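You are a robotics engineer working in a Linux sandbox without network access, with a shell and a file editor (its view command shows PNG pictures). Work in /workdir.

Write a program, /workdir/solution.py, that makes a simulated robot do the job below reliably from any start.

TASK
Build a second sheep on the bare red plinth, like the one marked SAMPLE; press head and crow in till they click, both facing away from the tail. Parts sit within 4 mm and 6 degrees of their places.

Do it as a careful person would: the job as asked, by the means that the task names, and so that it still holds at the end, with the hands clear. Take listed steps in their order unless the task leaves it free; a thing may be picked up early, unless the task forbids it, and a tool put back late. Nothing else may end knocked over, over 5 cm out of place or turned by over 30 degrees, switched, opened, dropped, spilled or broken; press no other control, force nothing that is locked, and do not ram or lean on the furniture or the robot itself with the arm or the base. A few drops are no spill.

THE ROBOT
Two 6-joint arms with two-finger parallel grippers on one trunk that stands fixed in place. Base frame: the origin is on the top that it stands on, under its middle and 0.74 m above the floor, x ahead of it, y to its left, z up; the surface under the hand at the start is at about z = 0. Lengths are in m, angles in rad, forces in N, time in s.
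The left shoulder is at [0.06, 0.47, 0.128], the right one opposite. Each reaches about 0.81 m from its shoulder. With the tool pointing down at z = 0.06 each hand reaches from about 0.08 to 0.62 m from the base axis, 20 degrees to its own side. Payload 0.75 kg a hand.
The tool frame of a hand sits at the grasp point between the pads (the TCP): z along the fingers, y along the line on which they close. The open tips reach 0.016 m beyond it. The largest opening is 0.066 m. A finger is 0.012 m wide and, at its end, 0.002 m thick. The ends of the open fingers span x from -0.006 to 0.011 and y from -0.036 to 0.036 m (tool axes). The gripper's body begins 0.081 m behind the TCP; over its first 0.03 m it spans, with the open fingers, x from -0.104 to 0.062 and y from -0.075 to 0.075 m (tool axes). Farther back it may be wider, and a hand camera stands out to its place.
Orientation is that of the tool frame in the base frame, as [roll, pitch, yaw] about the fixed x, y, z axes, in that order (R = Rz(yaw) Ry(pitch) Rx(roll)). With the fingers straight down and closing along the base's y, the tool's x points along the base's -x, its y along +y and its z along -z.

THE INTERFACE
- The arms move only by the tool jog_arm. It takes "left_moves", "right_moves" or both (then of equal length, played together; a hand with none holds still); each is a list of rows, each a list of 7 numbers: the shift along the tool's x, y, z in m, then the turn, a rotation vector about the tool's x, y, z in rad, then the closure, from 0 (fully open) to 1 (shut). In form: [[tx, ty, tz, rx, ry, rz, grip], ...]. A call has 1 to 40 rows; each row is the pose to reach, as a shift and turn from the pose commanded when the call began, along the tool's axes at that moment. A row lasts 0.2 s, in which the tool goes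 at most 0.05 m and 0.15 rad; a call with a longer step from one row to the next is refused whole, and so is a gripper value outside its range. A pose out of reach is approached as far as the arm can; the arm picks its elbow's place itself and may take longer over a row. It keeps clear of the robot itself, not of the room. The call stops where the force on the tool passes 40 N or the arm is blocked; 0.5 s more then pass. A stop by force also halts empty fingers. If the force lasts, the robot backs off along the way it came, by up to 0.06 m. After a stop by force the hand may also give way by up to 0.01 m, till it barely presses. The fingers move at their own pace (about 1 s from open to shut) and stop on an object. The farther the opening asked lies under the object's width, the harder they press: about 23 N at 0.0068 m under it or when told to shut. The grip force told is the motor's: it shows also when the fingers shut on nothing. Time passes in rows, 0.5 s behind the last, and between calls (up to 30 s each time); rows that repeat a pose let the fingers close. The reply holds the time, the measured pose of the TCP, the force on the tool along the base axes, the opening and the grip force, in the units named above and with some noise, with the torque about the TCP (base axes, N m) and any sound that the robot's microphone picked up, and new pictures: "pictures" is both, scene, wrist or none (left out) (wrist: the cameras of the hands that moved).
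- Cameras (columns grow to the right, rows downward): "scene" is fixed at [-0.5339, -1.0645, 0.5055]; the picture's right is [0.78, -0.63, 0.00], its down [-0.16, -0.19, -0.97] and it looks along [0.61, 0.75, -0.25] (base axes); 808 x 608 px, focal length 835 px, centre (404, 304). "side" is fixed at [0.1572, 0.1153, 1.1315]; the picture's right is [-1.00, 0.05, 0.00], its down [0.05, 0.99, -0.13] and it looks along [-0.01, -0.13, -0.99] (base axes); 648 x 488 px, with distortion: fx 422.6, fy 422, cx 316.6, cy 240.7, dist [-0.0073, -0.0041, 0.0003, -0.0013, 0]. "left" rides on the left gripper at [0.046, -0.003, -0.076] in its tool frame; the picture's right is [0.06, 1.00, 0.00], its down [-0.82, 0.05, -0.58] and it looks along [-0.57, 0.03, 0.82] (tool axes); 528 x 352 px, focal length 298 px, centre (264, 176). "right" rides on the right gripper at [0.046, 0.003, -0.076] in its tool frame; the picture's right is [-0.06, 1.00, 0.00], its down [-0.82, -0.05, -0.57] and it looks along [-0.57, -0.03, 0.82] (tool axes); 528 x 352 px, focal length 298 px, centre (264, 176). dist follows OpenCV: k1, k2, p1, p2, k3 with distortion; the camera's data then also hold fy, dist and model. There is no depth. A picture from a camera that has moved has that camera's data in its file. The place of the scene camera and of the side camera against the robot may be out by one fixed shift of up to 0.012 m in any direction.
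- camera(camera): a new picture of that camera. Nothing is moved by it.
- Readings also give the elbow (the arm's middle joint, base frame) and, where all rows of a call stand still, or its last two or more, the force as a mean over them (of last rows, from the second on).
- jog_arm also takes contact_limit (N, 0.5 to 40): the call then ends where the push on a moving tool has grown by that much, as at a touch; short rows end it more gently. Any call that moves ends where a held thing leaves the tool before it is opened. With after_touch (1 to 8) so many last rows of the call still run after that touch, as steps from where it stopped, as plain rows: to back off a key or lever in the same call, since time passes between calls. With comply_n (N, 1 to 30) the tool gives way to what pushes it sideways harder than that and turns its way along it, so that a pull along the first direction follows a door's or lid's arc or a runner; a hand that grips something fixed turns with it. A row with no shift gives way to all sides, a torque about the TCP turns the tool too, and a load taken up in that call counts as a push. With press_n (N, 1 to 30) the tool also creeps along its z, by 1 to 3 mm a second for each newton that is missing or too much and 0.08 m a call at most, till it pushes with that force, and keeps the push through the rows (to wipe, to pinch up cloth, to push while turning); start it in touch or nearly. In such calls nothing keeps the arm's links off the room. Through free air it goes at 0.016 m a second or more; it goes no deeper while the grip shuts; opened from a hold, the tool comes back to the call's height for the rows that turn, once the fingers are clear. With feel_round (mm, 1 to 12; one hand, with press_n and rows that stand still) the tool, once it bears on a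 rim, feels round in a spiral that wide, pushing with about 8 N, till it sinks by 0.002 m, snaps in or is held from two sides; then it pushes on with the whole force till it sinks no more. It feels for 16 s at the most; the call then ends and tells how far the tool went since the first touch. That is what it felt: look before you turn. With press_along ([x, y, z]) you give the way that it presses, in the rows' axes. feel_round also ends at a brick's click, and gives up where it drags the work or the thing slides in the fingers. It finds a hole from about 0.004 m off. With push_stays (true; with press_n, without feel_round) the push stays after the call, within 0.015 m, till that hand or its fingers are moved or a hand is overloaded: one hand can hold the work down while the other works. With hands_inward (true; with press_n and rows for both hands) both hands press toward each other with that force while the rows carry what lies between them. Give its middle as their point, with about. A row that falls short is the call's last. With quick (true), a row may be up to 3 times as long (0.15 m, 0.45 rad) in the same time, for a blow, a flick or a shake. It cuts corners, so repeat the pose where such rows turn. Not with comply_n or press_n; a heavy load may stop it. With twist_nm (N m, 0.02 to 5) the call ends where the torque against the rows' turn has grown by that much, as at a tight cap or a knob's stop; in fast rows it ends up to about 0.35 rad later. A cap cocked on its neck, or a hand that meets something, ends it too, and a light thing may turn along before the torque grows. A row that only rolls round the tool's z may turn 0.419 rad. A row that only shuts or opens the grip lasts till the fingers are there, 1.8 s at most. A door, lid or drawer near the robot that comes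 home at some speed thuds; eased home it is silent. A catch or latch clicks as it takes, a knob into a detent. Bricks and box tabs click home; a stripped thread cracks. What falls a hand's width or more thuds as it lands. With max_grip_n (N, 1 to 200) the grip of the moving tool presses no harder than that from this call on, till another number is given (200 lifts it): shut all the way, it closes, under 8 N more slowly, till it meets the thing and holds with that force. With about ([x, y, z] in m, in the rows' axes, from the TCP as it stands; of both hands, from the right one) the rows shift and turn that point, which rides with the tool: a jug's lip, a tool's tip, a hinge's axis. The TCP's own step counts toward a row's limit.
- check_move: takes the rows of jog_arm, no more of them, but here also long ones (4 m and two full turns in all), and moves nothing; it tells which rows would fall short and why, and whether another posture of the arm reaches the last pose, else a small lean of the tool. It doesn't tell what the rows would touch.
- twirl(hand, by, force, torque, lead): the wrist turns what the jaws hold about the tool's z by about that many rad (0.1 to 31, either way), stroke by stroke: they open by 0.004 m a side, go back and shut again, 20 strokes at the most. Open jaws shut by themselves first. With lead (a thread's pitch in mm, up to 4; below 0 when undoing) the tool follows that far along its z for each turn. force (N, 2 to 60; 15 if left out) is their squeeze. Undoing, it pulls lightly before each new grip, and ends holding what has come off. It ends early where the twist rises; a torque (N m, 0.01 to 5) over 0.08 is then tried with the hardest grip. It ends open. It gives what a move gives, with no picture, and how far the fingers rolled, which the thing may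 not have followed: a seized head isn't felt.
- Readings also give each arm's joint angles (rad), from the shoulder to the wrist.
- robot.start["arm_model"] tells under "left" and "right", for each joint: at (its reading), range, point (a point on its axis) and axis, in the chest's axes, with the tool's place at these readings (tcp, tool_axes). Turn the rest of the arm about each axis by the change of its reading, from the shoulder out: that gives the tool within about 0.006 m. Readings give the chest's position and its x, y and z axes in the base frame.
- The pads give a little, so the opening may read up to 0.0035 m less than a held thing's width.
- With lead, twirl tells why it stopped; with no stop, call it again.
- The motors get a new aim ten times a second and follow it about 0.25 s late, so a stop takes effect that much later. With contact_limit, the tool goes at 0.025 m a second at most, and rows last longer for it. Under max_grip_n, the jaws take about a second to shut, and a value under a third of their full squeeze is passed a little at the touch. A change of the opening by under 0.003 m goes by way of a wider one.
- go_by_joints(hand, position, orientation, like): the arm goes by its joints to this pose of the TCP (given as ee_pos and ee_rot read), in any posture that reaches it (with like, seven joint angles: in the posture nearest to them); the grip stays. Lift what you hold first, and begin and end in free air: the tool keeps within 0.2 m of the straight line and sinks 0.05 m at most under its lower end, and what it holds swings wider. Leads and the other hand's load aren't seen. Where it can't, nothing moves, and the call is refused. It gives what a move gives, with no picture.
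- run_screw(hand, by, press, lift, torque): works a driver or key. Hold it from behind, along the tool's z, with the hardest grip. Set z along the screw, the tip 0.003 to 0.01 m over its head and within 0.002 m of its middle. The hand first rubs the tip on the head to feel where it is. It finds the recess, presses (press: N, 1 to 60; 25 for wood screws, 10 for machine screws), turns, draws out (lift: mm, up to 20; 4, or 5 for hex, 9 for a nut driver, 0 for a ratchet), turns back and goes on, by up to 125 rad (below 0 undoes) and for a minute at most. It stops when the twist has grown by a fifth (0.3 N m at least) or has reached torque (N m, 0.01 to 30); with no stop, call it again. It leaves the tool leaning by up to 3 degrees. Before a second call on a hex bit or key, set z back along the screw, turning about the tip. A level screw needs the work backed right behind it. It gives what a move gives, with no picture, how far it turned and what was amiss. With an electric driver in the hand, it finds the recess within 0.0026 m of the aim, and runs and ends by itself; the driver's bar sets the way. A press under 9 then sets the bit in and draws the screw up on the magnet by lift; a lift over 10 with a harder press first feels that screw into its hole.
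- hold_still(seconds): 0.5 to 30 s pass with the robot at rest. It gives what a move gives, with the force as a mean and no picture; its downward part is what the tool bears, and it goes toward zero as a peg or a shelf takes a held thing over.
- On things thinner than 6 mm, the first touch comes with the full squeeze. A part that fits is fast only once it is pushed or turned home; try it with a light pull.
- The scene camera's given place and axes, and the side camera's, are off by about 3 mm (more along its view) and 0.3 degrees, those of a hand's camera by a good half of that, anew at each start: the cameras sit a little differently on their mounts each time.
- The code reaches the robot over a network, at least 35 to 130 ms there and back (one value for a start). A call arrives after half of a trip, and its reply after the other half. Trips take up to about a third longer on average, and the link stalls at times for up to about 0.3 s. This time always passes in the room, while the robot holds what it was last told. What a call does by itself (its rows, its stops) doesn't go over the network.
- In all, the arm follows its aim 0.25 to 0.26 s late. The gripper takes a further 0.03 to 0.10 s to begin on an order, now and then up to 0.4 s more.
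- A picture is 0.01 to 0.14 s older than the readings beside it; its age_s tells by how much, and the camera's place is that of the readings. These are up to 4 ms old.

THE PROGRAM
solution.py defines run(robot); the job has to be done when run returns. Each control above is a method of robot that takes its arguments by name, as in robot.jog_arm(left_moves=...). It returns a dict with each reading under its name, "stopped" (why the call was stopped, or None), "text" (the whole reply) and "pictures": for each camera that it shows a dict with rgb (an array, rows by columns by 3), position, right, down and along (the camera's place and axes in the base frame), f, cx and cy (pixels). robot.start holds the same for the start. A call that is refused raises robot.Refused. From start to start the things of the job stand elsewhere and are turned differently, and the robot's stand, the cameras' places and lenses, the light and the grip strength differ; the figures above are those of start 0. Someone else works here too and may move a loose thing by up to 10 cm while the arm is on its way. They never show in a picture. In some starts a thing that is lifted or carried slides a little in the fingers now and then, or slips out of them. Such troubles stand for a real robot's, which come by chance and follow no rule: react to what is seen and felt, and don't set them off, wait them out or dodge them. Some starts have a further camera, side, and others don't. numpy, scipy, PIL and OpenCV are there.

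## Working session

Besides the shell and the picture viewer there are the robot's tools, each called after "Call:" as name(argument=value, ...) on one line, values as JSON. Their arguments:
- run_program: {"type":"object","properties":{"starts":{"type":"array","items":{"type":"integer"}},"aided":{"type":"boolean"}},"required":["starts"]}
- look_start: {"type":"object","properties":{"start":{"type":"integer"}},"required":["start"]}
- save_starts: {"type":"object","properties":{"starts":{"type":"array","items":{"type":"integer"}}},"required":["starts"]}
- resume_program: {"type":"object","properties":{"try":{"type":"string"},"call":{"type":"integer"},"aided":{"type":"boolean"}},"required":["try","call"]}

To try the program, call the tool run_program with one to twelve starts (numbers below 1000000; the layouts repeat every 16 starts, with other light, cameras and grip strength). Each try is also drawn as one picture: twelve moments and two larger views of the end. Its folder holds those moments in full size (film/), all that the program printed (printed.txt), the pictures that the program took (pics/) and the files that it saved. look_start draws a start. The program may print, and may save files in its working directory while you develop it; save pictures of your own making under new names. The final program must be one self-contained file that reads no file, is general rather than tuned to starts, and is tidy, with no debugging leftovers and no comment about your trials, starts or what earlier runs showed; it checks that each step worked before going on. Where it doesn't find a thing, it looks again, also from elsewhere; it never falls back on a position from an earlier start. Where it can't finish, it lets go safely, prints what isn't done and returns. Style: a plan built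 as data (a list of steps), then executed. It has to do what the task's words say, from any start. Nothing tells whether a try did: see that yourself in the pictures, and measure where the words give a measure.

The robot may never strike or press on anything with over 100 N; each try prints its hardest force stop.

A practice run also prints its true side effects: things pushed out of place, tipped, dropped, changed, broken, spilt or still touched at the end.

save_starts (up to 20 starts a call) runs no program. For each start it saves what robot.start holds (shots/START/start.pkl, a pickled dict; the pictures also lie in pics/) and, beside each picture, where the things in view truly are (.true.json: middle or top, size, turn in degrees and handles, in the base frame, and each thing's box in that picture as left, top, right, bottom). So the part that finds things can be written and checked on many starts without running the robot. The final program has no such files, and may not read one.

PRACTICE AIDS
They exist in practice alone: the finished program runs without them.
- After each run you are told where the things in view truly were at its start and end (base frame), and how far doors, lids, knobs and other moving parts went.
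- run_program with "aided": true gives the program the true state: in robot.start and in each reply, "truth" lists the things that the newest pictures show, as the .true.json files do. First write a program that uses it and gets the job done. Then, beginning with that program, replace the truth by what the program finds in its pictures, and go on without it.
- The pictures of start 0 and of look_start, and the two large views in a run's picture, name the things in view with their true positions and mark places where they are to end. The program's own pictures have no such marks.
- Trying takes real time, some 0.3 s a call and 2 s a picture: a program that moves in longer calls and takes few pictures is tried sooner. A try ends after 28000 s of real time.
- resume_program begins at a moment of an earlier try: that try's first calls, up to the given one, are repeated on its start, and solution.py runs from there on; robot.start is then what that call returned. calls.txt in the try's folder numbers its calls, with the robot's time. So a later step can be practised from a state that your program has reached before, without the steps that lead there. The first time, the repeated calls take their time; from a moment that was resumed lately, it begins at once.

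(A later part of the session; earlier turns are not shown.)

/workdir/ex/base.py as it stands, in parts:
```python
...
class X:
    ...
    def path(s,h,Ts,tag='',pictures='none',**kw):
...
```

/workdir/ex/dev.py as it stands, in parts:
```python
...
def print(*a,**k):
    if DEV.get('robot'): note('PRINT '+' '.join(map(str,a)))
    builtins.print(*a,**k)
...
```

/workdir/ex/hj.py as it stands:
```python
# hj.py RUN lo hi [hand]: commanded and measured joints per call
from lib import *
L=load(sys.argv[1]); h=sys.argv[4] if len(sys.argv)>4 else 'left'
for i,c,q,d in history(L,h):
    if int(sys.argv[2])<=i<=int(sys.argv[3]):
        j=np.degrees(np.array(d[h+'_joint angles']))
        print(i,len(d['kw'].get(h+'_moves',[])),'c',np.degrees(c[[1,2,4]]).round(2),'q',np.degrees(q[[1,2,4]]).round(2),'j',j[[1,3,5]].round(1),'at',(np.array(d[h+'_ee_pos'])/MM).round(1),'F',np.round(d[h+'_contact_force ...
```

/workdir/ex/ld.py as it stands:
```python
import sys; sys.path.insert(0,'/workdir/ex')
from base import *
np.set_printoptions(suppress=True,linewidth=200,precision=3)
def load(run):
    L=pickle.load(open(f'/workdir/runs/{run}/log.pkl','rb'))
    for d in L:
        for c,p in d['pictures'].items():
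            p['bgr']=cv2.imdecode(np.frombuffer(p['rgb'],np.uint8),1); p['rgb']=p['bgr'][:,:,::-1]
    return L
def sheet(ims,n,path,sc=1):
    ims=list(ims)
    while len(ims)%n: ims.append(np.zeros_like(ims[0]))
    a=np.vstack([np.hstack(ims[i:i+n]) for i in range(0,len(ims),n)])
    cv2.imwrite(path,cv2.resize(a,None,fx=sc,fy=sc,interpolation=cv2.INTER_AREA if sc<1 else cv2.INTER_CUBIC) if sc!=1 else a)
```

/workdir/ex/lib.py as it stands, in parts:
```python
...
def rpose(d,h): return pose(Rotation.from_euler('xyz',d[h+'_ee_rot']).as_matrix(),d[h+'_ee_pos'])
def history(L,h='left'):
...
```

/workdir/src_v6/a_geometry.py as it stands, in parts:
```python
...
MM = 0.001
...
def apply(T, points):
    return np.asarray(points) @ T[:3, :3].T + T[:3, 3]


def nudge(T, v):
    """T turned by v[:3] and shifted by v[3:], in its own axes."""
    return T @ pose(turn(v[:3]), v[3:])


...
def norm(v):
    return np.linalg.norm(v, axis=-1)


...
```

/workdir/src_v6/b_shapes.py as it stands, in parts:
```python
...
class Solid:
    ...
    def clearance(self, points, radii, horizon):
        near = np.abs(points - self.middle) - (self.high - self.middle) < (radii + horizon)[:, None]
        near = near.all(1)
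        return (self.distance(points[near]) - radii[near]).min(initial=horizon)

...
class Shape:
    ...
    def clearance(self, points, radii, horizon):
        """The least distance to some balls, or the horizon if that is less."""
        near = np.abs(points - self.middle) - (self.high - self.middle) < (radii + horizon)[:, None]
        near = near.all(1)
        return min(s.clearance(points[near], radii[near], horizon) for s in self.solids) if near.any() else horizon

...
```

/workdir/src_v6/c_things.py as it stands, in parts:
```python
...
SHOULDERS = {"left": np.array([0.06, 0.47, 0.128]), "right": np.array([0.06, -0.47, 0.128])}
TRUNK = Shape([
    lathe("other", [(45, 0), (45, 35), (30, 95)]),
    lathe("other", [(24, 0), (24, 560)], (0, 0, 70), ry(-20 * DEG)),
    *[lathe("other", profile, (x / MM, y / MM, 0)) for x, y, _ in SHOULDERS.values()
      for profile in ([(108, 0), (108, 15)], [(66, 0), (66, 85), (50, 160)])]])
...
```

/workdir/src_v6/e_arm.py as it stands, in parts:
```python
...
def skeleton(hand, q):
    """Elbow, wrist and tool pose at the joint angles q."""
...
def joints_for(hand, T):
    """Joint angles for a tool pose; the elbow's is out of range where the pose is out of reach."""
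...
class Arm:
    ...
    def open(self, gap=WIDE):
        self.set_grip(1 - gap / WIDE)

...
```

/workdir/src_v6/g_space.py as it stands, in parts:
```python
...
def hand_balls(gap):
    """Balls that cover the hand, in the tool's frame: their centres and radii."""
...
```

```bash
cd /workdir/ex; python hj.py 020_start38 386 412; python - <<'E'
from lib import *
L=load('020_start38')
for i in (408,409,412,413): print(i,L[i]['call'],L[i]['text'][:700],'\n')
for i in (0,): print(L[0]['text'][:100])
import pickle
s=pickle.load(open('/workdir/shots/0/start.pkl','rb')); 
for j in s['arm_model']['left']['joints'] if 'joints' in s['arm_model']['left'] else [s['arm_model']['left']]: print(j)
E
```

```text
387 1 c [ 57.49  34.33 109.59] q [ 58.2   34.65 109.53] j [ 58.2  34.6 109.5] at [340.7   1.5 163. ] F [-0.  2. -0.] t 560.0
388 28 c [26.42 50.71 88.19] q [ 41.11  21.11 107.94] j [ 50.8   1.6 116.9] at [400.3  51.2 272.4] F [-1.  1. -4.] t 566.5
390 1 c [26.42 50.71 88.19] q [ 40.95  21.35 107.77] j [ 50.8   1.5 116.9] at [400.4  51.3 272.8] F [-1.  1. -3.] t 567.9
391 6 c [29.93 56.31 81.67] q [ 42.12  21.02 107.67] j [ 51.8   1.4 116.7] at [402.3  48.4 263.6] F [ 2. -1.  5.] t 569.7
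392 8 c [30.22 57.2  80.44] q [ 42.2   20.97 107.65] j [ 51.9   1.4 116.7] at [402.4  48.1 263.2] F [ 2. -1.  5.] t 572.0
393 8 c [29.76 57.66 79.98] q [ 41.89  21.66 107.3 ] j [ 51.9   1.4 116.6] at [402.4  48.2 262.7] F [1. 0. 4.] t 574.1
394 8 c [29.43 58.   79.64] q [ 41.83  21.85 107.16] j [ 52.    1.4 116.6] at [402.4  48.  262.3] F [ 2. -2.  4.] t 576.4
395 8 c [29.16 58.26 79.38] q [ 42.3   21.   107.57] j [ 52.    1.4 116.6] at [402.4  47.5 262. ] F [ 2. -0.  4.] t 578.6
396 8 c [28.95 58.47 79.17] q [ 42.52  20.66 107.74] j [ 52.    1.4 116.6] at [402.5  47.3 261.7] F [ 1. -1.  3.] t 580.8
397 8 c [28.77 58.65 78.99] q [ 42.22  21.37 107.35] j [ 52.1   1.4 116.6] at [402.3  47.1 261.1] F [ 1. -2.  4.] t 583.0
399 8 c [28.74 58.16 79.24] q [ 42.11  21.68 107.16] j [ 52.1   1.4 116.5] at [402.3  46.9 260.6] F [ 2. -0.  4.] t 586.0
400 8 c [28.28 58.63 78.78] q [ 42.24  21.43 107.27] j [ 52.1   1.4 116.5] at [402.4  46.8 260.6] F [ 1. -2.  3.] t 588.2
401 8 c [27.95 58.96 78.45] q [ 42.21  21.52 107.21] j [ 52.2   1.4 116.5] at [402.4  46.7 260.4] F [ 2. -2.  2.] t 590.4
402 8 c [27.69 59.22 78.18] q [ 42.57  20.87 107.59] j [ 52.2   1.4 116.5] at [402.4  46.6 260.1] F [1. 0. 3.] t 592.6
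403 8 c [27.47 59.43 77.97] q [ 42.84  20.41 107.77] j [ 52.2   1.4 116.5] at [402.7  46.4 259.9] F [ 1. -1.  2.] t 594.8
404 8 c [27.29 59.62 77.79] q [ 42.97  21.39 106.82] j [ 52.9   1.4 116.1] at [397.7  38.8 253.2] F [ 1. -1.  4.] t 597.0
405 8 c [ 41.29  20.89 106.86] q [ 44.31  21.42 106.42] j [ 54.2   1.5 115.7] at [400.4  35.7 240.5] F [-4.  2. -8.] t 599.2
406 1 c [ 41.29  20.89 106.86] q [ 44.29  20.69 107.01] j [ 53.3   2.5 115.5] at [399.5  36.7 244.2] F [ 4. -3. -3.] t 600.4
407 1 c [ 41.29  20.89 106.86] q [ 44.38  20.13 107.31] j [ 52.9   3.  115.3] at [399.6  37.2 246.1] F [ 3. -3. -1.] t 602.5
408 1 c [ 41.29  20.89 106.86] q [ 43.93  20.2  107.23] j [ 52.8   2.2 115.6] at [399.1  37.7 250. ] F [ 4. -5.  2.] t 603.4
409 3 c [26.43 53.53 85.06] q [ 45.77  18.24 108.25] j [ 52.7   4.1 114.8] at [400.3  36.1 242.1] F [ -8.   7. -11.] t 604.3
410 0 c [ 44.07  17.74 108.29] q [ 46.72  17.14 108.84] j [ 52.2   6.  114. ] at [401.4  35.9 238.2] F [-5.  4. -9.] t 605.4
411 1 c [ 44.07  17.74 108.29] q [ 47.03  16.99 108.98] j [ 52.2   6.5 113.9] at [401.8  35.9 235.9] F [-4.  5. -7.] t 606.2
412 1 c [ 44.07  17.74 108.29] q [ 47.2   16.61 109.17] j [ 52.2   6.6 113.9] at [401.8  35.9 236.1] F [-4.  5. -7.] t 607.1
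408 jog_arm time: 603.4
left_ee_pos: [0.3991, 0.0377, 0.25]
left_ee_rot: [-2.873, 0.304, 1.848]
left_contact_force: [4.4, -5.3, 1.8]
left_mean force: [5.2, -5.33, 1.71]
left_torque: [-0.22, -0.22, 0.17]
left_finger_gap: 0.066
left_finger_force: 0.0
left_joint angles: [0.77, 0.922, 0.0, 0.038, 0.428, 2.018, -0.347]
left_elbow: [0.2581, 0.279, 0.262]
right_ee_pos: [0.3307, -0.4756, 0.3227]
right_ee_rot: [-3.1, 0.016, 3.112]
right_contact_force: [0.7, 0.1, 0.7]
right_mean force: [0.23, -0.1, 0.29]
right_torque: [-0.05, -0.06, 0.02]
right_finger_gap: 0.066
right_finger_force: 0.0
right_joint angles: [0.01, -0.257, 0.0, 1.527, -0.044, 1.857, 0.026]
right_elbow: [0.041, -0.4701, 0.4332]
left joints allow a tu 

409 jog_arm time: 604.3
left_ee_pos: [0.4003, 0.0361, 0.2421]
left_ee_rot: [-2.862, 0.29, 1.85]
left_contact_force: [-7.8, 7.2, -11.0]
left_torque: [0.22, 0.21, -0.16]
left_finger_gap: 0.066
left_finger_force: 0.1
left_joint angles: [0.77, 0.92, 0.0, 0.072, 0.426, 2.004, -0.354]
left_elbow: [0.2571, 0.2789, 0.2621]
left hand out of reach, approached as far as the arm can: row 1 (row 1: joint 3 at its end (1 is at the shoulder); short by 0.008 m and 0.035 rad)
right_ee_pos: [0.3307, -0.4756, 0.3227]
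right_ee_rot: [-3.1, 0.016, 3.112]
right_contact_force: [0.8, -0.2, -0.1]
right_torque: [0.01, -0.01, -0.03]
right_finger_gap: 0.066
right_finger_force: 0.0
right_joint angles: [0.01, -0.257, 0.0, 1.527, -0.0 

412 jog_arm time: 607.1
left_ee_pos: [0.4018, 0.0359, 0.2361]
left_ee_rot: [-2.858, 0.276, 1.854]
left_contact_force: [-3.9, 5.0, -6.7]
left_mean force: [-4.17, 4.37, -7.69]
left_torque: [0.22, 0.22, -0.16]
left_finger_gap: 0.066
left_finger_force: 0.1
left_joint angles: [0.77, 0.911, 0.0, 0.115, 0.417, 1.988, -0.363]
left_elbow: [0.2569, 0.28, 0.2652]
right_ee_pos: [0.3307, -0.4756, 0.3228]
right_ee_rot: [-3.1, 0.017, 3.112]
right_contact_force: [0.6, 0.4, -0.9]
right_mean force: [-0.19, 0.27, 0.36]
right_torque: [-0.01, 0.01, 0.0]
right_finger_gap: 0.066
right_finger_force: 0.2
right_joint angles: [0.01, -0.257, 0.0, 1.527, -0.044, 1.857, 0.026]
right_elbow: [0.041, -0.4701, 0.4332]
left joints allow  

413 jog_arm time: 608.2
left_ee_pos: [0.4004, 0.0369, 0.2523]
left_ee_rot: [-2.88, 0.312, 1.848]
left_contact_force: [-2.5, 2.6, 0.0]
left_torque: [0.23, 0.09, -0.08]
left_finger_gap: 0.066
left_finger_force: 0.1
left_joint angles: [0.77, 0.906, 0.0, 0.063, 0.422, 1.998, -0.356]
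left_elbow: [0.256, 0.2799, 0.266]
left hand out of reach, approached as far as the arm can: row 2 (row 2: joint 3 at its end (1 is at the shoulder); short by 0.011 m and 0.07 rad)
right_ee_pos: [0.3307, -0.4756, 0.3228]
right_ee_rot: [-3.1, 0.017, 3.112]
right_contact_force: [-0.2, -0.2, 1.0]
right_torque: [-0.01, -0.02, 0.03]
right_finger_gap: 0.066
right_finger_force: 0.1
right_joint angles: [0.01, -0.257, 0.0, 1.527, -0.044, 

time: 0.0
left_ee_pos: [0.4309, 0.3985, 0.2566]
left_ee_rot: [3.138, -0.01, 3.14]
left_contact_force
{'at': [0.36617, -0.29706, 0.0, 1.66365, -0.00384, 1.7825, 0.36408], 'range': [[-3.05433, 3.05433], [-1.81514, 1.22173], [0.0, 0.0], [0.03491, 3.10669], [-3.05433, 3.05433], [-1.8326, 2.19911], [-3.05433, 3.05433]], 'point': [[0.06, 0.47, -0.048], [0.06, 0.47, 0.0], [0.06, 0.47, 0.0], [0.0312, 0.4811, 0.3043], [0.214, 0.411, 0.3449], [0.3054, 0.3759, 0.3652], [0.3049, 0.3765, 0.2605]], 'axis': [[0.0, 0.0, -1.0], [0.358, 0.9337, 0.0], [0.0, 0.0, 0.0], [0.358, 0.9337, 0.0], [-0.9143, 0.3505, -0.2029], [0.3572, 0.934, 0.0037], [0.0055, -0.0061, 1.0]], 'slides': [False, False, False, False, False, False, False], 'tcp': [0.3044, 0.3771, 0.1655], 'tool_axes': [[-1.0, 0.0005, 0.0047], [0.0005, 1.0, 0.0061], [-0.0047, 0.0061, -1.0]]}
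```

```bash
cd /workdir/ex; head -60 ../runs/020_start56/trace.txt; grep -n "crow" ../runs/020_start56/trace.txt | head -40; python - <<'E'
from lib import *
L=load('020_start56')
for i in (315,316,317,318,321): print(i,L[i]['call'],L[i]['text'][:900],'\n')
E
```

```text
c0 --- 0 lift the arms (call 0)
c7 --- 1 find the things (call 7)
c9 search rack s=0.77/104 m=0.89 at [226. 342.  14.] tilt 0
c9 search plinth s=0.96/134 m=0.83 at [285. 185.  20.] tilt 0
c9 search body s=0.89/83 m=0.70 at [366. 411.  30.] tilt 0
c15 search block s=0.84/57 m=0.50 at [259. -20.  12.] tilt 0
c17 search lantern s=0.90/81 m=0.90 at [ 261. -249.  115.] tilt 0
c20 search lantern -
c22 search block s=0.69/74 m=0.67 at [236. -39.  12.] tilt 0
c45 search sample s=0.70/114 m=0.62 at [530. 174.  97.] tilt 0
c45 --- 2 lay the head ready (call 45)
c48 search block -
c48 search head -
c50 search head s=0.63/20 m=0.63 at [121.  42.  22.] tilt 80
c54 search head s=0.84/159 m=0.83 at [110.  50.  14.] tilt 67
c54 grip head 2.7s left cost 1.29 w22/36 at [-1. -1.  9.] slope 70 tilt 12
c54 --- 3 lay the crow ready (call 54)
c56 search crow s=0.33/23 m=0.48 at [ 136. -395.   17.] tilt 144
c59 PRINT lay the crow ready: the right arm fell short
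c59 --- 4 recover (call 59)
c61 --- 5 lay the crow ready (call 61)
c62 PRINT lay the crow ready: the right arm fell short
c62 --- 6 recover (call 62)
c64 --- 7 lay the crow ready (call 64)
c65 PRINT lay the crow ready: the right arm fell short
c65 --- 8 recover (call 65)
c67 --- 9 lay the crow ready (call 67)
c68 PRINT lay the crow ready: the right arm fell short
c68 --- 10 recover (call 68)
c70 --- 11 put leg 1 in place (call 70)
c70 grip leg 0.4s left cost 0.91 w10/24 at [ 0.  0. 68.] slope 0 tilt 0
c74 rack s=0.79/224 m=0.80 [-0.1  0.1 -0. ] [-1.2 -0.3 -0.3]
c81 leg s=0.81/43 m=0.81 [ 0.1 -0.1  0. ] [ 0.2  0.2 -0.1]
c83 grasped leg gap 8.7
c85 leg* s=0.85/34 m=0.85 [0.  0.2 0.1] [-0.3 -0.1  0.4]
c87 plinth s=0.90/87 m=0.68 [ 0.1 -0.  -0.1] [ 0.4 -0.   0.2]
c87 leg* s=0.88/42 m=0.88 [ 0.6 -0.3  0.2] [ 0.4  0.6 -0. ]
c89 plinth s=0.89/86 m=0.71 [-0. -0.  0.] [ 0.4 -0.1 -0.1]
c89 leg* s=0.88/42 m=0.88 [ 0.  -0.   0.2] [ 0.  -0.  -0.1]
c98 lower goal 14 got 13.5 F[ 2. -1.  5.]
c106 lower goal -1 got 1.3 F[ 1. -2. 13.]
c111 plinth s=0.86/97 m=0.46 [-0.   0.   0.1] [-0.2 -0.   0.2]
c111 leg s=0.77/27 m=0.77 [ 0.  -0.   0.2] [ 0.1 -0.1 -0.2]
c111 sits leg [0. 0. 0.][0. 0. 0.] home=True
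c111 --- 12 put leg 2 in place (call 111)
c111 grip leg 0.4s left cost 0.63 w10/24 at [ 0.  0. 68.] slope 0 tilt 0
c114 rack s=0.90/149 m=0.83 [0.  0.1 0. ] [ 0.  -0.1  0.1]
c120 leg s=0.85/44 m=0.85 [ 0.  -0.1 -0.1] [-0.3 -0.3 -0.2]
c122 grasped leg gap 8.4
c124 leg* s=0.82/31 m=0.82 [ 0.3 -0.4 -0. ] [ 0.5  0.4 -0.3]
c126 plinth s=0.94/136 m=0.82 [-0. -0.  0.] [-0.2  0.  -0.3]
c126 leg* s=0.80/24 m=0.80 [ 0.4 -0.   0. ] [ 0.   0.5 -0.1]
c128 plinth s=0.90/122 m=0.80 [ 0.   0.1 -0.2] [ 0.5 -0.2  0.1]
c128 leg* s=0.84/31 m=0.84 [ 0.  -0.1 -0.1] [ 0.1 -0.   0.1]
c137 lower goal 14 got 13.6 F[ 1. -2.  5.]
c145 lower goal -1 got 0.5 F[ 4. -5. 15.]
c150 plinth s=0.94/173 m=0.80 [-0.  -0.2  0.1] [ 0.3 -0.   0. ]
c150 leg s=0.70/19 m=0.70 [ 0.1  0.1 -0.1] [-0.   0.  -0.1]
c150 sits leg [0. 0. 0.][0. 0. 0.] home=True
c150 --- 13 put leg 3 in place (call 150)
17:c54 --- 3 lay the crow ready (call 54)
18:c56 search crow s=0.33/23 m=0.48 at [ 136. -395.   17.] tilt 144
19:c59 PRINT lay the crow ready: the right arm fell short
21:c61 --- 5 lay the crow ready (call 61)
22:c62 PRINT lay the crow ready: the right arm fell short
24:c64 --- 7 lay the crow ready (call 64)
25:c65 PRINT lay the crow ready: the right arm fell short
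27:c67 --- 9 lay the crow ready (call 67)
28:c68 PRINT lay the crow ready: the right arm fell short
139:c314 --- 18 put the crow in place (call 314)
140:c318 PRINT put the crow in place: the right arm fell short
142:c320 --- 20 put the crow in place (call 320)
143:c321 PRINT put the crow in place: the right arm fell short
145:c323 --- 22 put the crow in place (call 323)
146:c324 PRINT put the crow in place: the right arm fell short
148:c326 --- 24 put the crow in place (call 326)
149:c327 PRINT put the crow in place: the right arm fell short
151:c329 --- 26 put the crow in place (call 329)
152:c330 PRINT put the crow in place: the right arm fell short
154:c332 --- 28 put the crow in place (call 332)
155:c333 PRINT put the crow in place: the right arm fell short
157:c335 --- 30 put the crow in place (call 335)
158:c336 PRINT put the crow in place: the right arm fell short
160:c338 --- 32 put the crow in place (call 338)
161:c339 PRINT put the crow in place: the right arm fell short
163:c341 --- 34 put the crow in place (call 341)
164:c342 PRINT put the crow in place: the right arm fell short
166:c344 --- 36 put the crow in place (call 344)
167:c345 PRINT put the crow in place: the right arm fell short
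169:c349 PRINT Not done: put the crow in place; turn the crow away from the tail; press the crow home
315 jog_arm time: 417.9
left_ee_pos: [0.3241, 0.401, 0.3167]
left_ee_rot: [-3.121, -0.028, -3.121]
left_contact_force: [9.4, -3.0, 5.9]
left_torque: [-0.05, -0.24, 0.0]
left_finger_gap: 0.0661
left_finger_force: 0.0
left_joint angles: [0.236, -0.232, 0.0, 1.524, 0.028, 1.873, 0.264]
left_elbow: [0.049, 0.473, 0.4341]
right_ee_pos: [0.32, -0.4716, 0.3206]
right_ee_rot: [3.128, -0.053, -3.081]
right_contact_force: [0.2, 0.8, -0.2]
right_torque: [-0.04, 0.0, -0.02]
right_finger_gap: 0.0661
right_finger_force: 0.0
right_joint angles: [-0.014, -0.25, 0.0, 1.527, 0.01, 1.918, -0.073]
right_elbow: [0.0439, -0.4699, 0.433]
left joints allow a turn about the tool's z of: [3.316, -2.793]
chest position: [-0.0, 0.0002, 0.1277]
chest axes: [[1.0, 0.0, 0.0], [0.0, 1.0, 0.0], [0.0, 0.0, 1.0]] 

316 jog_arm time: 420.1
left_ee_pos: [0.3232, 0.4019, 0.3168]
left_ee_rot: [-3.122, -0.031, -3.117]
left_contact_force: [8.6, -2.8, 5.1]
left_torque: [-0.03, -0.23, 0.03]
left_finger_gap: 0.0661
left_finger_force: 0.1
left_joint angles: [0.232, -0.232, 0.0, 1.525, 0.028, 1.876, 0.265]
left_elbow: [0.049, 0.473, 0.4341]
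right_ee_pos: [0.1576, -0.4103, 0.1661]
right_ee_rot: [3.088, -0.747, 2.703]
right_contact_force: [7.9, -2.4, 1.0]
right_torque: [-0.01, 0.21, 0.13]
right_finger_gap: 0.0661
right_finger_force: 0.2
right_joint angles: [-0.035, -0.396, 0.0, 2.361, 0.333, 1.85, 0.403]
right_elbow: [-0.0011, -0.4681, 0.4281]
right joints allow a turn about the tool's z of: [2.618, -3.316]
chest position: [-0.0, 0.0002, 0.1277]
chest axes: [[1.0, 0.0, 0.0], [0.0, 1.0, 0.0], [0.0, 0.0, 1.0]] 

317 camera taken 

318 jog_arm time: 425.1
left_ee_pos: [0.3227, 0.4023, 0.3165]
left_ee_rot: [-3.122, -0.033, -3.115]
left_contact_force: [5.3, -1.3, 2.8]
left_torque: [0.02, -0.13, 0.0]
left_finger_gap: 0.0661
left_finger_force: 0.1
left_joint angles: [0.232, -0.234, 0.0, 1.527, 0.028, 1.876, 0.265]
left_elbow: [0.048, 0.4729, 0.4339]
right_ee_pos: [0.1045, -0.355, 0.1087]
right_ee_rot: [-3.089, 0.202, 2.163]
right_contact_force: [-1.0, -1.8, 5.2]
right_torque: [-0.2, 0.12, -0.01]
right_finger_gap: 0.0661
right_finger_force: 0.0
right_joint angles: [1.374, -0.614, 0.0, 2.538, -0.106, 1.4, 2.386]
right_elbow: [0.0363, -0.5921, 0.4071]
right hand out of reach, approached as far as the arm can: row 20 (row 20: the arm would meet the robot's body; short by 0.013 m and 0.0 rad)
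right joints allow a turn about the tool's z of: [0.0, -2.443]
chest position: [-0.0, 0.0002, 0.1277]
chest axes: [[1.0, 0.0, 0.0], [0.0, 1.0, 0. 

321 jog_arm time: 427.7
left_ee_pos: [0.3223, 0.4025, 0.3165]
left_ee_rot: [-3.122, -0.033, -3.115]
left_contact_force: [6.7, -3.0, 2.6]
left_torque: [0.0, -0.07, -0.03]
left_finger_gap: 0.0661
left_finger_force: 0.1
left_joint angles: [0.232, -0.236, 0.0, 1.529, 0.028, 1.878, 0.265]
left_elbow: [0.048, 0.4729, 0.4339]
right_ee_pos: [0.1046, -0.3531, 0.1074]
right_ee_rot: [-3.098, 0.196, 2.157]
right_contact_force: [1.5, -1.6, 5.7]
right_torque: [-0.25, 0.09, -0.03]
right_finger_gap: 0.0661
right_finger_force: 0.1
right_joint angles: [1.375, -0.614, 0.0, 2.541, -0.106, 1.386, 2.391]
right_elbow: [0.0363, -0.5921, 0.4071]
right hand out of reach, approached as far as the arm can: row 1 (row 1: the arm would meet the robot's body; short by 0.009 m and 0.017 rad)
right joints allow a turn about the tool's z of: [0.524, -5.411]
chest position: [-0.0, 0.0002, 0.1277]
chest axes: [[1.0, 0.0, 0.0], [0.0, 1 
```

```bash
cd /workdir/ex; python - <<'E'
from lib import *
L=load('020_start38')
H=history(L,'left')
for k,(i,c,q,d) in enumerate(H):
    if i==388:
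        o=skeleton('left',H[k-1][1])[2]
        for r in d['kw']['left_moves']:
            r=np.array(r); print(np.degrees(joints_for('left',nudge(o,np.r_[r[3:6],r[:3]]))).round(1))
        print(d['text'][:900])
# min elbow in all calls of runs 018-020, and flips
import os
for run in sorted(glob.glob('/workdir/runs/0[12][890]_*')):
    run=os.path.basename(run)
    if run[:3] not in('018','019','020'): continue
    try: L=pickle.load(open(f'/workdir/runs/{run}/log.pkl','rb'))
    except Exception as e: print(run,e); continue
    out=[]
    for h in('left','right'):
        j=np.array([d[h+'_joint angles'] for d in L if h+'_joint angles' in d])
        out.append((round(j[:,3].min(),2),round(j[:,3].max(),2)))
    print(run,out,sum('out of reach' in d['text'] for d in L))
E
```

```text
[-78.2  58.   28.8  73.7 110.9  88.1]
[-78.2  58.4  23.2  75.6 112.3  93.4]
[-78.2  58.4  23.2  75.6 112.3  93.4]
[-78.2  60.5  17.3  80.4 114.3 105.2]
[-78.2  60.5  17.3  80.4 114.3 105.2]
[-76.   58.6  17.3  74.  115.2 100.8]
[-73.7  56.7  17.3  67.6 116.   96.4]
[-71.5  54.8  17.3  61.2 116.9  91.9]
[-69.2  52.9  17.3  54.8 117.8  87.5]
[-67.   51.   17.3  48.4 118.6  83.1]
[-64.7  49.1  17.3  42.  119.5  78.7]
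[-62.4  47.3  17.3  35.6 120.3  74.3]
[-60.2  45.4  17.3  29.2 121.2  69.8]
[-60.2  45.4  17.3  29.2 121.2  69.8]
[-58.4  43.8  19.3  23.9 118.8  65.4]
[-56.6  42.3  21.3  18.6 116.5  61.1]
[-54.8  40.7  23.2  13.3 114.2  56.7]
[-53.1  39.1  25.2   8.  111.8  52.3]
[-51.3  37.6  27.1   2.7 109.5  47.9]
[-49.5  36.   29.1  -2.6 107.1  43.5]
[-47.7  34.5  31.1  -7.9 104.8  39.1]
[-45.9  32.9  33.  -13.2 102.4  34.7]
[-44.2  31.4  35.  -18.5 100.1  30.3]
[-42.4  29.8  36.9 -23.8  97.7  25.9]
[-42.4  29.8  36.9 -23.8  97.7  25.9]
[-42.4  27.7  44.7 -23.7  92.6  28. ]
[-42.4  27.7  44.7 -23.7  92.6  28. ]
[-42.4  26.4  50.7 -23.7  88.2  29.8]
time: 566.5
left_ee_pos: [0.4003, 0.0512, 0.2724]
left_ee_rot: [-2.871, 0.325, 1.873]
left_contact_force: [-1.2, 1.0, -3.6]
left_torque: [0.31, 0.12, -0.13]
left_finger_gap: 0.0658
left_finger_force: 0.1
left_joint angles: [0.745, 0.887, 0.0, 0.028, 0.447, 2.04, -0.326]
left_elbow: [0.2579, 0.287, 0.2719]
right_ee_pos: [0.3309, -0.4756, 0.3225]
right_ee_rot: [-3.1, 0.016, 3.112]
right_contact_force: [0.6, 0.4, 0.1]
right_torque: [0.03, 0.02, 0.01]
right_finger_gap: 0.066
right_finger_force: 0.0
right_joint angles: [0.01, -0.257, 0.0, 1.527, -0.044, 1.857, 0.026]
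right_elbow: [0.0419, -0.4701, 0.4329]
left joints allow a turn about the tool's z of: [2.443, -3.491]
chest position: [0.0001, -0.0002, 0.128]
chest axes: [[1.0, 0.0, 0.0], [0.0, 1.0, 0.0], [0.0, 0.0, 1.0]]
018_start32 [(np.float64(0.68), np.float64(2.54)), (np.float64(1.33), np.float64(1.73))] 0
018_start33 [(np.float64(0.66), np.float64(2.5)), (np.float64(0.66), np.float64(2.13))] 0
018_start35 [(np.float64(0.64), np.float64(2.23)), (np.float64(0.36), np.float64(1.73))] 0
018_start36 [(np.float64(0.68), np.float64(2.22)), (np.float64(0.97), np.float64(2.21))] 0
018_start38 [(np.float64(0.29), np.float64(2.29)), (np.float64(0.6), np.float64(2.32))] 0
018_start39 [(np.float64(0.24), np.float64(2.52)), (np.float64(0.67), np.float64(2.03))] 13
018_start40 [(np.float64(0.75), np.float64(2.58)), (np.float64(0.93), np.float64(2.21))] 0
018_start41 [(np.float64(0.72), np.float64(2.54)), (np.float64(1.34), np.float64(1.73))] 0
018_start42 [(np.float64(0.82), np.float64(2.58)), (np.float64(0.61), np.float64(1.73))] 0
018_start43 [(np.float64(0.83), np.float64(2.35)), (np.float64(1.33), np.float64(1.73))] 0
018_start44 [(np.float64(0.91), np.float64(2.22)), (np.float64(0.72), np.float64(1.88))] 0
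018_start46 [(np.float64(0.88), np.float64(2.63)), (np.float64(1.33), np.float64(1.73))] 0
019_start38 [(np.float64(0.44), np.float64(2.27)), (np.float64(0.6), np.float64(1.62))] 0
019_start39 [(np.float64(0.34), np.float64(2.32)), (np.float64(0.7), np.float64(1.93))] 0
019_start48 [(np.float64(0.68), np.float64(2.54)), (np.float64(0.49), np.float64(2.18))] 0
019_start49 [(np.float64(0.74), np.float64(2.5)), (np.float64(0.38), np.float64(2.01))] 0
019_start50 [(np.float64(0.54), np.float64(2.34)), (np.float64(0.77), np.float64(1.78))] 0
019_start51 [(np.float64(0.45), np.float64(2.27)), (np.float64(1.33), np.float64(1.74))] 0
019_start53 [(np.float64(0.77), np.float64(2.21)), (np.float64(0.4), np.float64(1.99))] 0
019_start54 [(np.float64(0.48), np.float64(2.23)), (np.float64(0.48), np.float64(1.62))] 0
019_start55 [(np.float64(0.58), np.float64(2.32)), (np.float64(0.46), np.float64(1.69))] 0
019_start57 [(np.float64(0.77), np.float64(2.54)), (np.float64(1.34), np.float64(1.96))] 0
019_start61 [(np.float64(0.56), np.float64(2.22)), (np.float64(0.3), np.float64(2.17))] 0
019_start63 [(np.float64(0.52), np.float64(2.24)), (np.float64(0.8), np.float64(2.18))] 0
020_start38 [(np.float64(0.02), np.float64(2.25)), (np.float64(0.6), np.float64(1.63))] 7
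020_start49 [(np.float64(0.67), np.float64(2.5)), (np.float64(0.72), np.float64(2.22))] 0
020_start50 [(np.float64(0.21), np.float64(2.22)), (np.float64(1.0), np.float64(1.76))] 0
020_start52 [(np.float64(0.68), np.float64(2.22)), (np.float64(1.0), np.float64(1.98))] 0
020_start53 [(np.float64(0.89), np.float64(2.21)), (np.float64(1.34), np.float64(1.99))] 0
020_start55 [(np.float64(0.52), np.float64(2.31)), (np.float64(0.46), np.float64(1.64))] 0
020_start56 [(np.float64(0.9), np.float64(2.55)), (np.float64(0.61), np.float64(2.54))] 14
020_start58 [(np.float64(0.88), np.float64(2.32)), (np.float64(1.16), np.float64(2.48))] 0
020_start59 [(np.float64(0.89), np.float64(2.24)), (np.float64(0.5), np.float64(1.79))] 0
020_start60 [(np.float64(0.91), np.float64(2.22)), (np.float64(1.33), np.float64(2.17))] 0
020_start61 [(np.float64(0.55), np.float64(2.22)), (np.float64(0.45), np.float64(2.29))] 0
020_start63 [(np.float64(0.37), np.float64(2.27)), (np.float64(0.92), np.float64(2.18))] 0
```

```bash
cd /workdir/ex; cat > sc.py <<'E'
from lib import *
import os
res=[]
for run in sorted(glob.glob('/workdir/runs/0[12][890]_*')):
    run=os.path.basename(run)
    if run[:3] not in('018','019','020'): continue
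    L=pickle.load(open(f'/workdir/runs/{run}/log.pkl','rb'))
    for h in('left','right'):
        best=(1,)
        for i,d in enumerate(L):
            if d['call']=='jog_arm' and h+'_moves' in d['kw']:
                T=rpose(d,h); c,r=hand_balls(round(d[h+'_finger_gap']/MM))
                if norm(T[:2,3]-SHOULDERS[h][:2])>0.3 and norm(T[:2,3])>0.2: continue
                x=TRUNK.clearance(apply(T,c),r,0.08)
                if 'meet' in d['text']: print('MEET',run,h,i,round(x/MM),(T[:3,3]/MM).round())
                else: best=min(best,(x,i,tuple((T[:3,3]/MM).round())))
        if best[0]<0.04: print(run,h,round(best[0]/MM),best[1:])
E
OMP_NUM_THREADS=1 python sc.py | sed 's/np.float64//g' | awk '!/MEET/ || n++<4'; cat feas.py
```

```text
018_start32 left 19 (26, ((76.0), (-45.0), (108.0)))
018_start35 left 29 (309, ((108.0), (-11.0), (94.0)))
018_start35 right 32 (59, ((111.0), (-18.0), (99.0)))
018_start36 left 13 (361, ((133.0), (-40.0), (21.0)))
018_start36 right 28 (72, ((129.0), (6.0), (14.0)))
018_start38 right 34 (25, ((117.0), (-38.0), (88.0)))
018_start39 left -8 (432, ((107.0), (486.0), (158.0)))
018_start39 right 31 (52, ((152.0), (7.0), (18.0)))
018_start40 left 22 (248, ((65.0), (80.0), (98.0)))
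018_start42 left 27 (376, ((112.0), (84.0), (154.0)))
018_start44 left 29 (260, ((100.0), (127.0), (20.0)))
018_start44 right 34 (55, ((58.0), (97.0), (101.0)))
018_start46 left 16 (323, ((134.0), (-47.0), (24.0)))
018_start46 right 31 (57, ((101.0), (-17.0), (94.0)))
019_start38 left 36 (244, ((108.0), (-43.0), (101.0)))
019_start38 right 36 (25, ((118.0), (-37.0), (94.0)))
019_start39 left 24 (349, ((155.0), (10.0), (28.0)))
019_start39 right 32 (79, ((154.0), (7.0), (20.0)))
019_start48 left 30 (224, ((106.0), (-94.0), (117.0)))
019_start49 right 23 (521, ((16.0), (0.0), (284.0)))
019_start50 right 36 (124, ((180.0), (22.0), (20.0)))
019_start51 left 26 (305, ((108.0), (-8.0), (88.0)))
019_start51 right 31 (57, ((109.0), (-21.0), (97.0)))
019_start53 right 31 (494, ((25.0), (12.0), (288.0)))
019_start54 right 39 (25, ((120.0), (-34.0), (98.0)))
019_start55 left 34 (281, ((181.0), (-63.0), (18.0)))
019_start55 right 31 (58, ((153.0), (9.0), (18.0)))
019_start61 right 24 (368, ((31.0), (-30.0), (286.0)))
020_start38 right 34 (25, ((117.0), (-39.0), (87.0)))
020_start50 right 27 (102, ((134.0), (126.0), (64.0)))
020_start52 left 22 (350, ((111.0), (48.0), (23.0)))
020_start52 right 21 (54, ((70.0), (-75.0), (97.0)))
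020_start53 right 18 (283, ((144.0), (30.0), (65.0)))
020_start55 left 26 (322, ((156.0), (14.0), (26.0)))
020_start55 right 30 (53, ((154.0), (9.0), (20.0)))
020_start56 left 22 (265, ((64.0), (81.0), (97.0)))
MEET 020_start56 right 59 20 [ 102. -355.  110.]
MEET 020_start56 right 62 21 [ 103. -354.  108.]
MEET 020_start56 right 65 22 [ 103. -352.  107.]
MEET 020_start56 right 68 22 [ 103. -351.  107.]
020_start56 right 18 (57, ((125.0), (-392.0), (168.0)))
020_start58 left 24 (322, ((84.0), (-68.0), (94.0)))
020_start58 right 10 (63, ((96.0), (-66.0), (23.0)))
020_start60 left 18 (255, ((126.0), (-24.0), (23.0)))
020_start61 left 34 (309, ((91.0), (-58.0), (99.0)))
020_start61 right 30 (72, ((116.0), (16.0), (100.0)))
# feas.py SEED N: planning-only feasibility of fitting, turning and pressing head and crow at random plinth places
from lib import *
exec(open('/workdir/ex/dev.py').read())
L=load('017_start6'); R=DEV['robot']=Replayer(L); C=pickle.load(open('/workdir/runs/017_start6/checks.pkl','rb'))
rng=np.random.default_rng(int(sys.argv[1]))
class Got(Exception): pass
def stop(*a,**k):
    f=sys._getframe(1); raise Got(dict(f.f_locals))
for n in range(int(sys.argv[2])):
    B=thaw(C[4][2],R); W=B.world; B.grasp=B.travel=stop
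    while True:
        x,y,a=rng.uniform(.12,.44),rng.uniform(.03,.3),rng.uniform(-np.pi,np.pi); T=pose(rz(a),(x,y,0))
        if Space(W,B.left,[W.plinth,W.body,W.head,W.crow],floor=-1).thing_clearance(PLINTH,T)>0.015: break
    if n<int(sys.argv[2])//2:
        while True:
            x,y,a=rng.uniform(.37,.44),rng.uniform(.03,.1),rng.uniform(-np.pi,np.pi); T=pose(rz(a),(x,y,0))
            if Space(W,B.left,[W.plinth,W.body,W.head,W.crow],floor=-1).thing_clearance(PLINTH,T)>0.015: break
    W.plinth.T=T; W.head.T=W.crow.T=None
    for t in W.legs+[W.body]: t.T,t.on,t.home=t.seat,t.host,True
    out=f"{x*1e3:.0f} {y*1e3:.0f} {np.degrees(a):.0f}"
    for t in (W.head,W.crow):
        # lay it at a free spot, find the fitting grip
        t.on=None; t.T=shift(.3,.4,.5); S=free_spots(W,t); S.sort(key=lambda s:s[1]); S=[s for s in S if s[1]<S[0][1]+1e-9]
        t.T=shift(z=-2*MM)@S[rng.integers(len(S))][0]
        c,arm,g=B.fitting_grip(t)
        if not arm: out+=f" | {t.name} NOGRIP"; yaw=1.5
        else:
            goal=best_goal(W,arm,t,g,inv(g.T),B.seats(t))[1]; yaw=heading(inv(W.place(t))@goal)
            out+=f" | {t.name} {arm.hand[0]} {c:.1f} s{np.degrees(angle(-g.T[:3,2],UP)):.0f} yaw {np.degrees(yaw):.0f}"
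        t.on=t.host
        for k in range(6):
            t.T=t.seat@pose(rz(yaw),UP*JOINTS[t.name].proud*MM)
            if faces_ahead(t): break
            try: B.face(t)
            except Got as e: d=e.args[0]; yaw=d['goal']; out+=f" >{np.degrees(yaw):.0f}{d['arm'].hand[0]}({d['grip'].cost:.1f})"
            except Setback as e: out+=' NOTURN'; yaw=0
        try: B.press(t)
        except Got as e: d=e.args[0]; out+=f" p{d['arm'].hand[0]}{np.degrees(angle(-d['tips'][:3,2],UP)):.0f}"
        except Setback: out+=' NOPRESS'
        t.T,t.home=t.seat,True
    builtins.print(out,flush=True)
```

```bash
cd /workdir/runs; grep -h -c "" /dev/null; for r in 017_* 018_* 019_* 020_*; do grep PRINT $r/trace.txt | grep -v "is built" | sed "s/^/$r /" | cut -c1-170 | awk '{k=$0; sub(/ c[0-9]+ /," ",k); if(!(k in s)){s[k]=1; print}}'; done | grep -v "^017" | head -70
```

```text
0
018_start33 c70 PRINT lay the head ready: the head is not where it was
018_start33 c378 PRINT put the crow in place: the plinth is not where it was
018_start38 c366 PRINT put the crow in place: the right arm was stopped: stopped in row 6 (right hand): the held thing left the tool; the commanded pose is now the measur
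018_start38 c431 PRINT turn the crow away from the tail: the plinth is not where it was
018_start38 c438 PRINT press the crow home: the plinth is not where it was
018_start38 c510 PRINT Not done: press the crow home
018_start39 c226 PRINT put the body in place: the left arm was stopped: stopped in row 5 (left hand): the held thing left the tool; the commanded pose is now the measured
018_start39 c284 PRINT put the body in place: the body is not where it was
018_start39 c335 PRINT put the body in place: the body can't be found
018_start39 c444 PRINT put the body in place: the left arm was stopped: stopped in row 6 (left hand): the force on the tool passed its limit at 40 N (the readings are fro
018_start39 c446 PRINT put the body in place: the left arm was stopped: stopped in row 5 (left hand): the force on the tool passed its limit at 40 N (the readings are fro
018_start39 c572 PRINT put the head in place: the head did not enter its hole
018_start39 c654 PRINT put the crow in place: the crow slipped out
018_start40 c63 PRINT lay the crow ready: no free way for the left arm
018_start43 c162 PRINT put leg 2 in place: the leg did not enter its hole
018_start43 c269 PRINT put the body in place: the body is not where it was
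019_start38 c193 PRINT put the body in place: the body is not where it was
019_start49 c64 PRINT lay the head ready: the head is not where it was
019_start49 c345 PRINT turn the head away from the tail: the plinth is not where it was
019_start49 c385 PRINT put the head in place: the plinth can't be found
019_start49 c411 PRINT put the head in place: the plinth is not where it was
019_start49 c676 PRINT Not done: put the head in place; turn the head away from the tail; press the head home; put the crow in place; turn the crow away from the tail; pr
019_start50 c54 PRINT lay the head ready: no room for the fingers at the head
019_start50 c448 PRINT turn the crow away from the tail: the crow did not enter its hole
019_start50 c543 PRINT put the crow in place: the crow did not enter its hole
019_start50 c578 PRINT turn the crow away from the tail: the crow clicked before it was turned
019_start50 c579 PRINT turn the crow away from the tail: the crow is fast
019_start50 c587 PRINT Not done: turn the crow away from the tail; press the crow home
019_start53 c262 PRINT turn the head away from the tail: the plinth is not where it was
019_start53 c303 PRINT put the head in place: the plinth can't be found
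019_start53 c364 PRINT put the head in place: the plinth is not where it was
019_start53 c611 PRINT Not done: put the head in place; turn the head away from the tail; press the head home; put the crow in place; turn the crow away from the tail; pr
019_start55 c224 PRINT put the body in place: the body is not where it was
019_start55 c312 PRINT turn the head away from the tail: no grip on the head
019_start55 c324 PRINT Not done: turn the head away from the tail; press the head home; put the crow in place; turn the crow away from the tail; press the crow home
019_start61 c285 PRINT put the head in place: the head slipped out
019_start61 c286 PRINT put the head in place: the right arm was stopped: stopped in row 1 (right hand): the held thing left the tool; the commanded pose is now the measur
019_start61 c333 PRINT put the head in place: the plinth is not where it was
019_start61 c354 PRINT turn the head away from the tail: the plinth is not where it was
019_start61 c391 PRINT put the head in place: the plinth can't be found
019_start61 c632 PRINT Not done: put the head in place; turn the head away from the tail; press the head home; put the crow in place; turn the crow away from the tail; pr
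019_start63 c256 PRINT put the head in place: the head is not where it was
020_start38 c406 PRINT turn the crow away from the tail: the fingers shut to 0 mm on the crow
020_start38 c409 PRINT turn the crow away from the tail: the left arm fell short
020_start38 c479 PRINT Not done: turn the crow away from the tail; press the crow home
020_start49 c82 PRINT lay the head ready: the head can't be found
020_start56 c59 PRINT lay the crow ready: the right arm fell short
020_start56 c318 PRINT put the crow in place: the right arm fell short
020_start56 c349 PRINT Not done: put the crow in place; turn the crow away from the tail; press the crow home
020_start59 c35 PRINT lay the head ready: the head is not where it was
```

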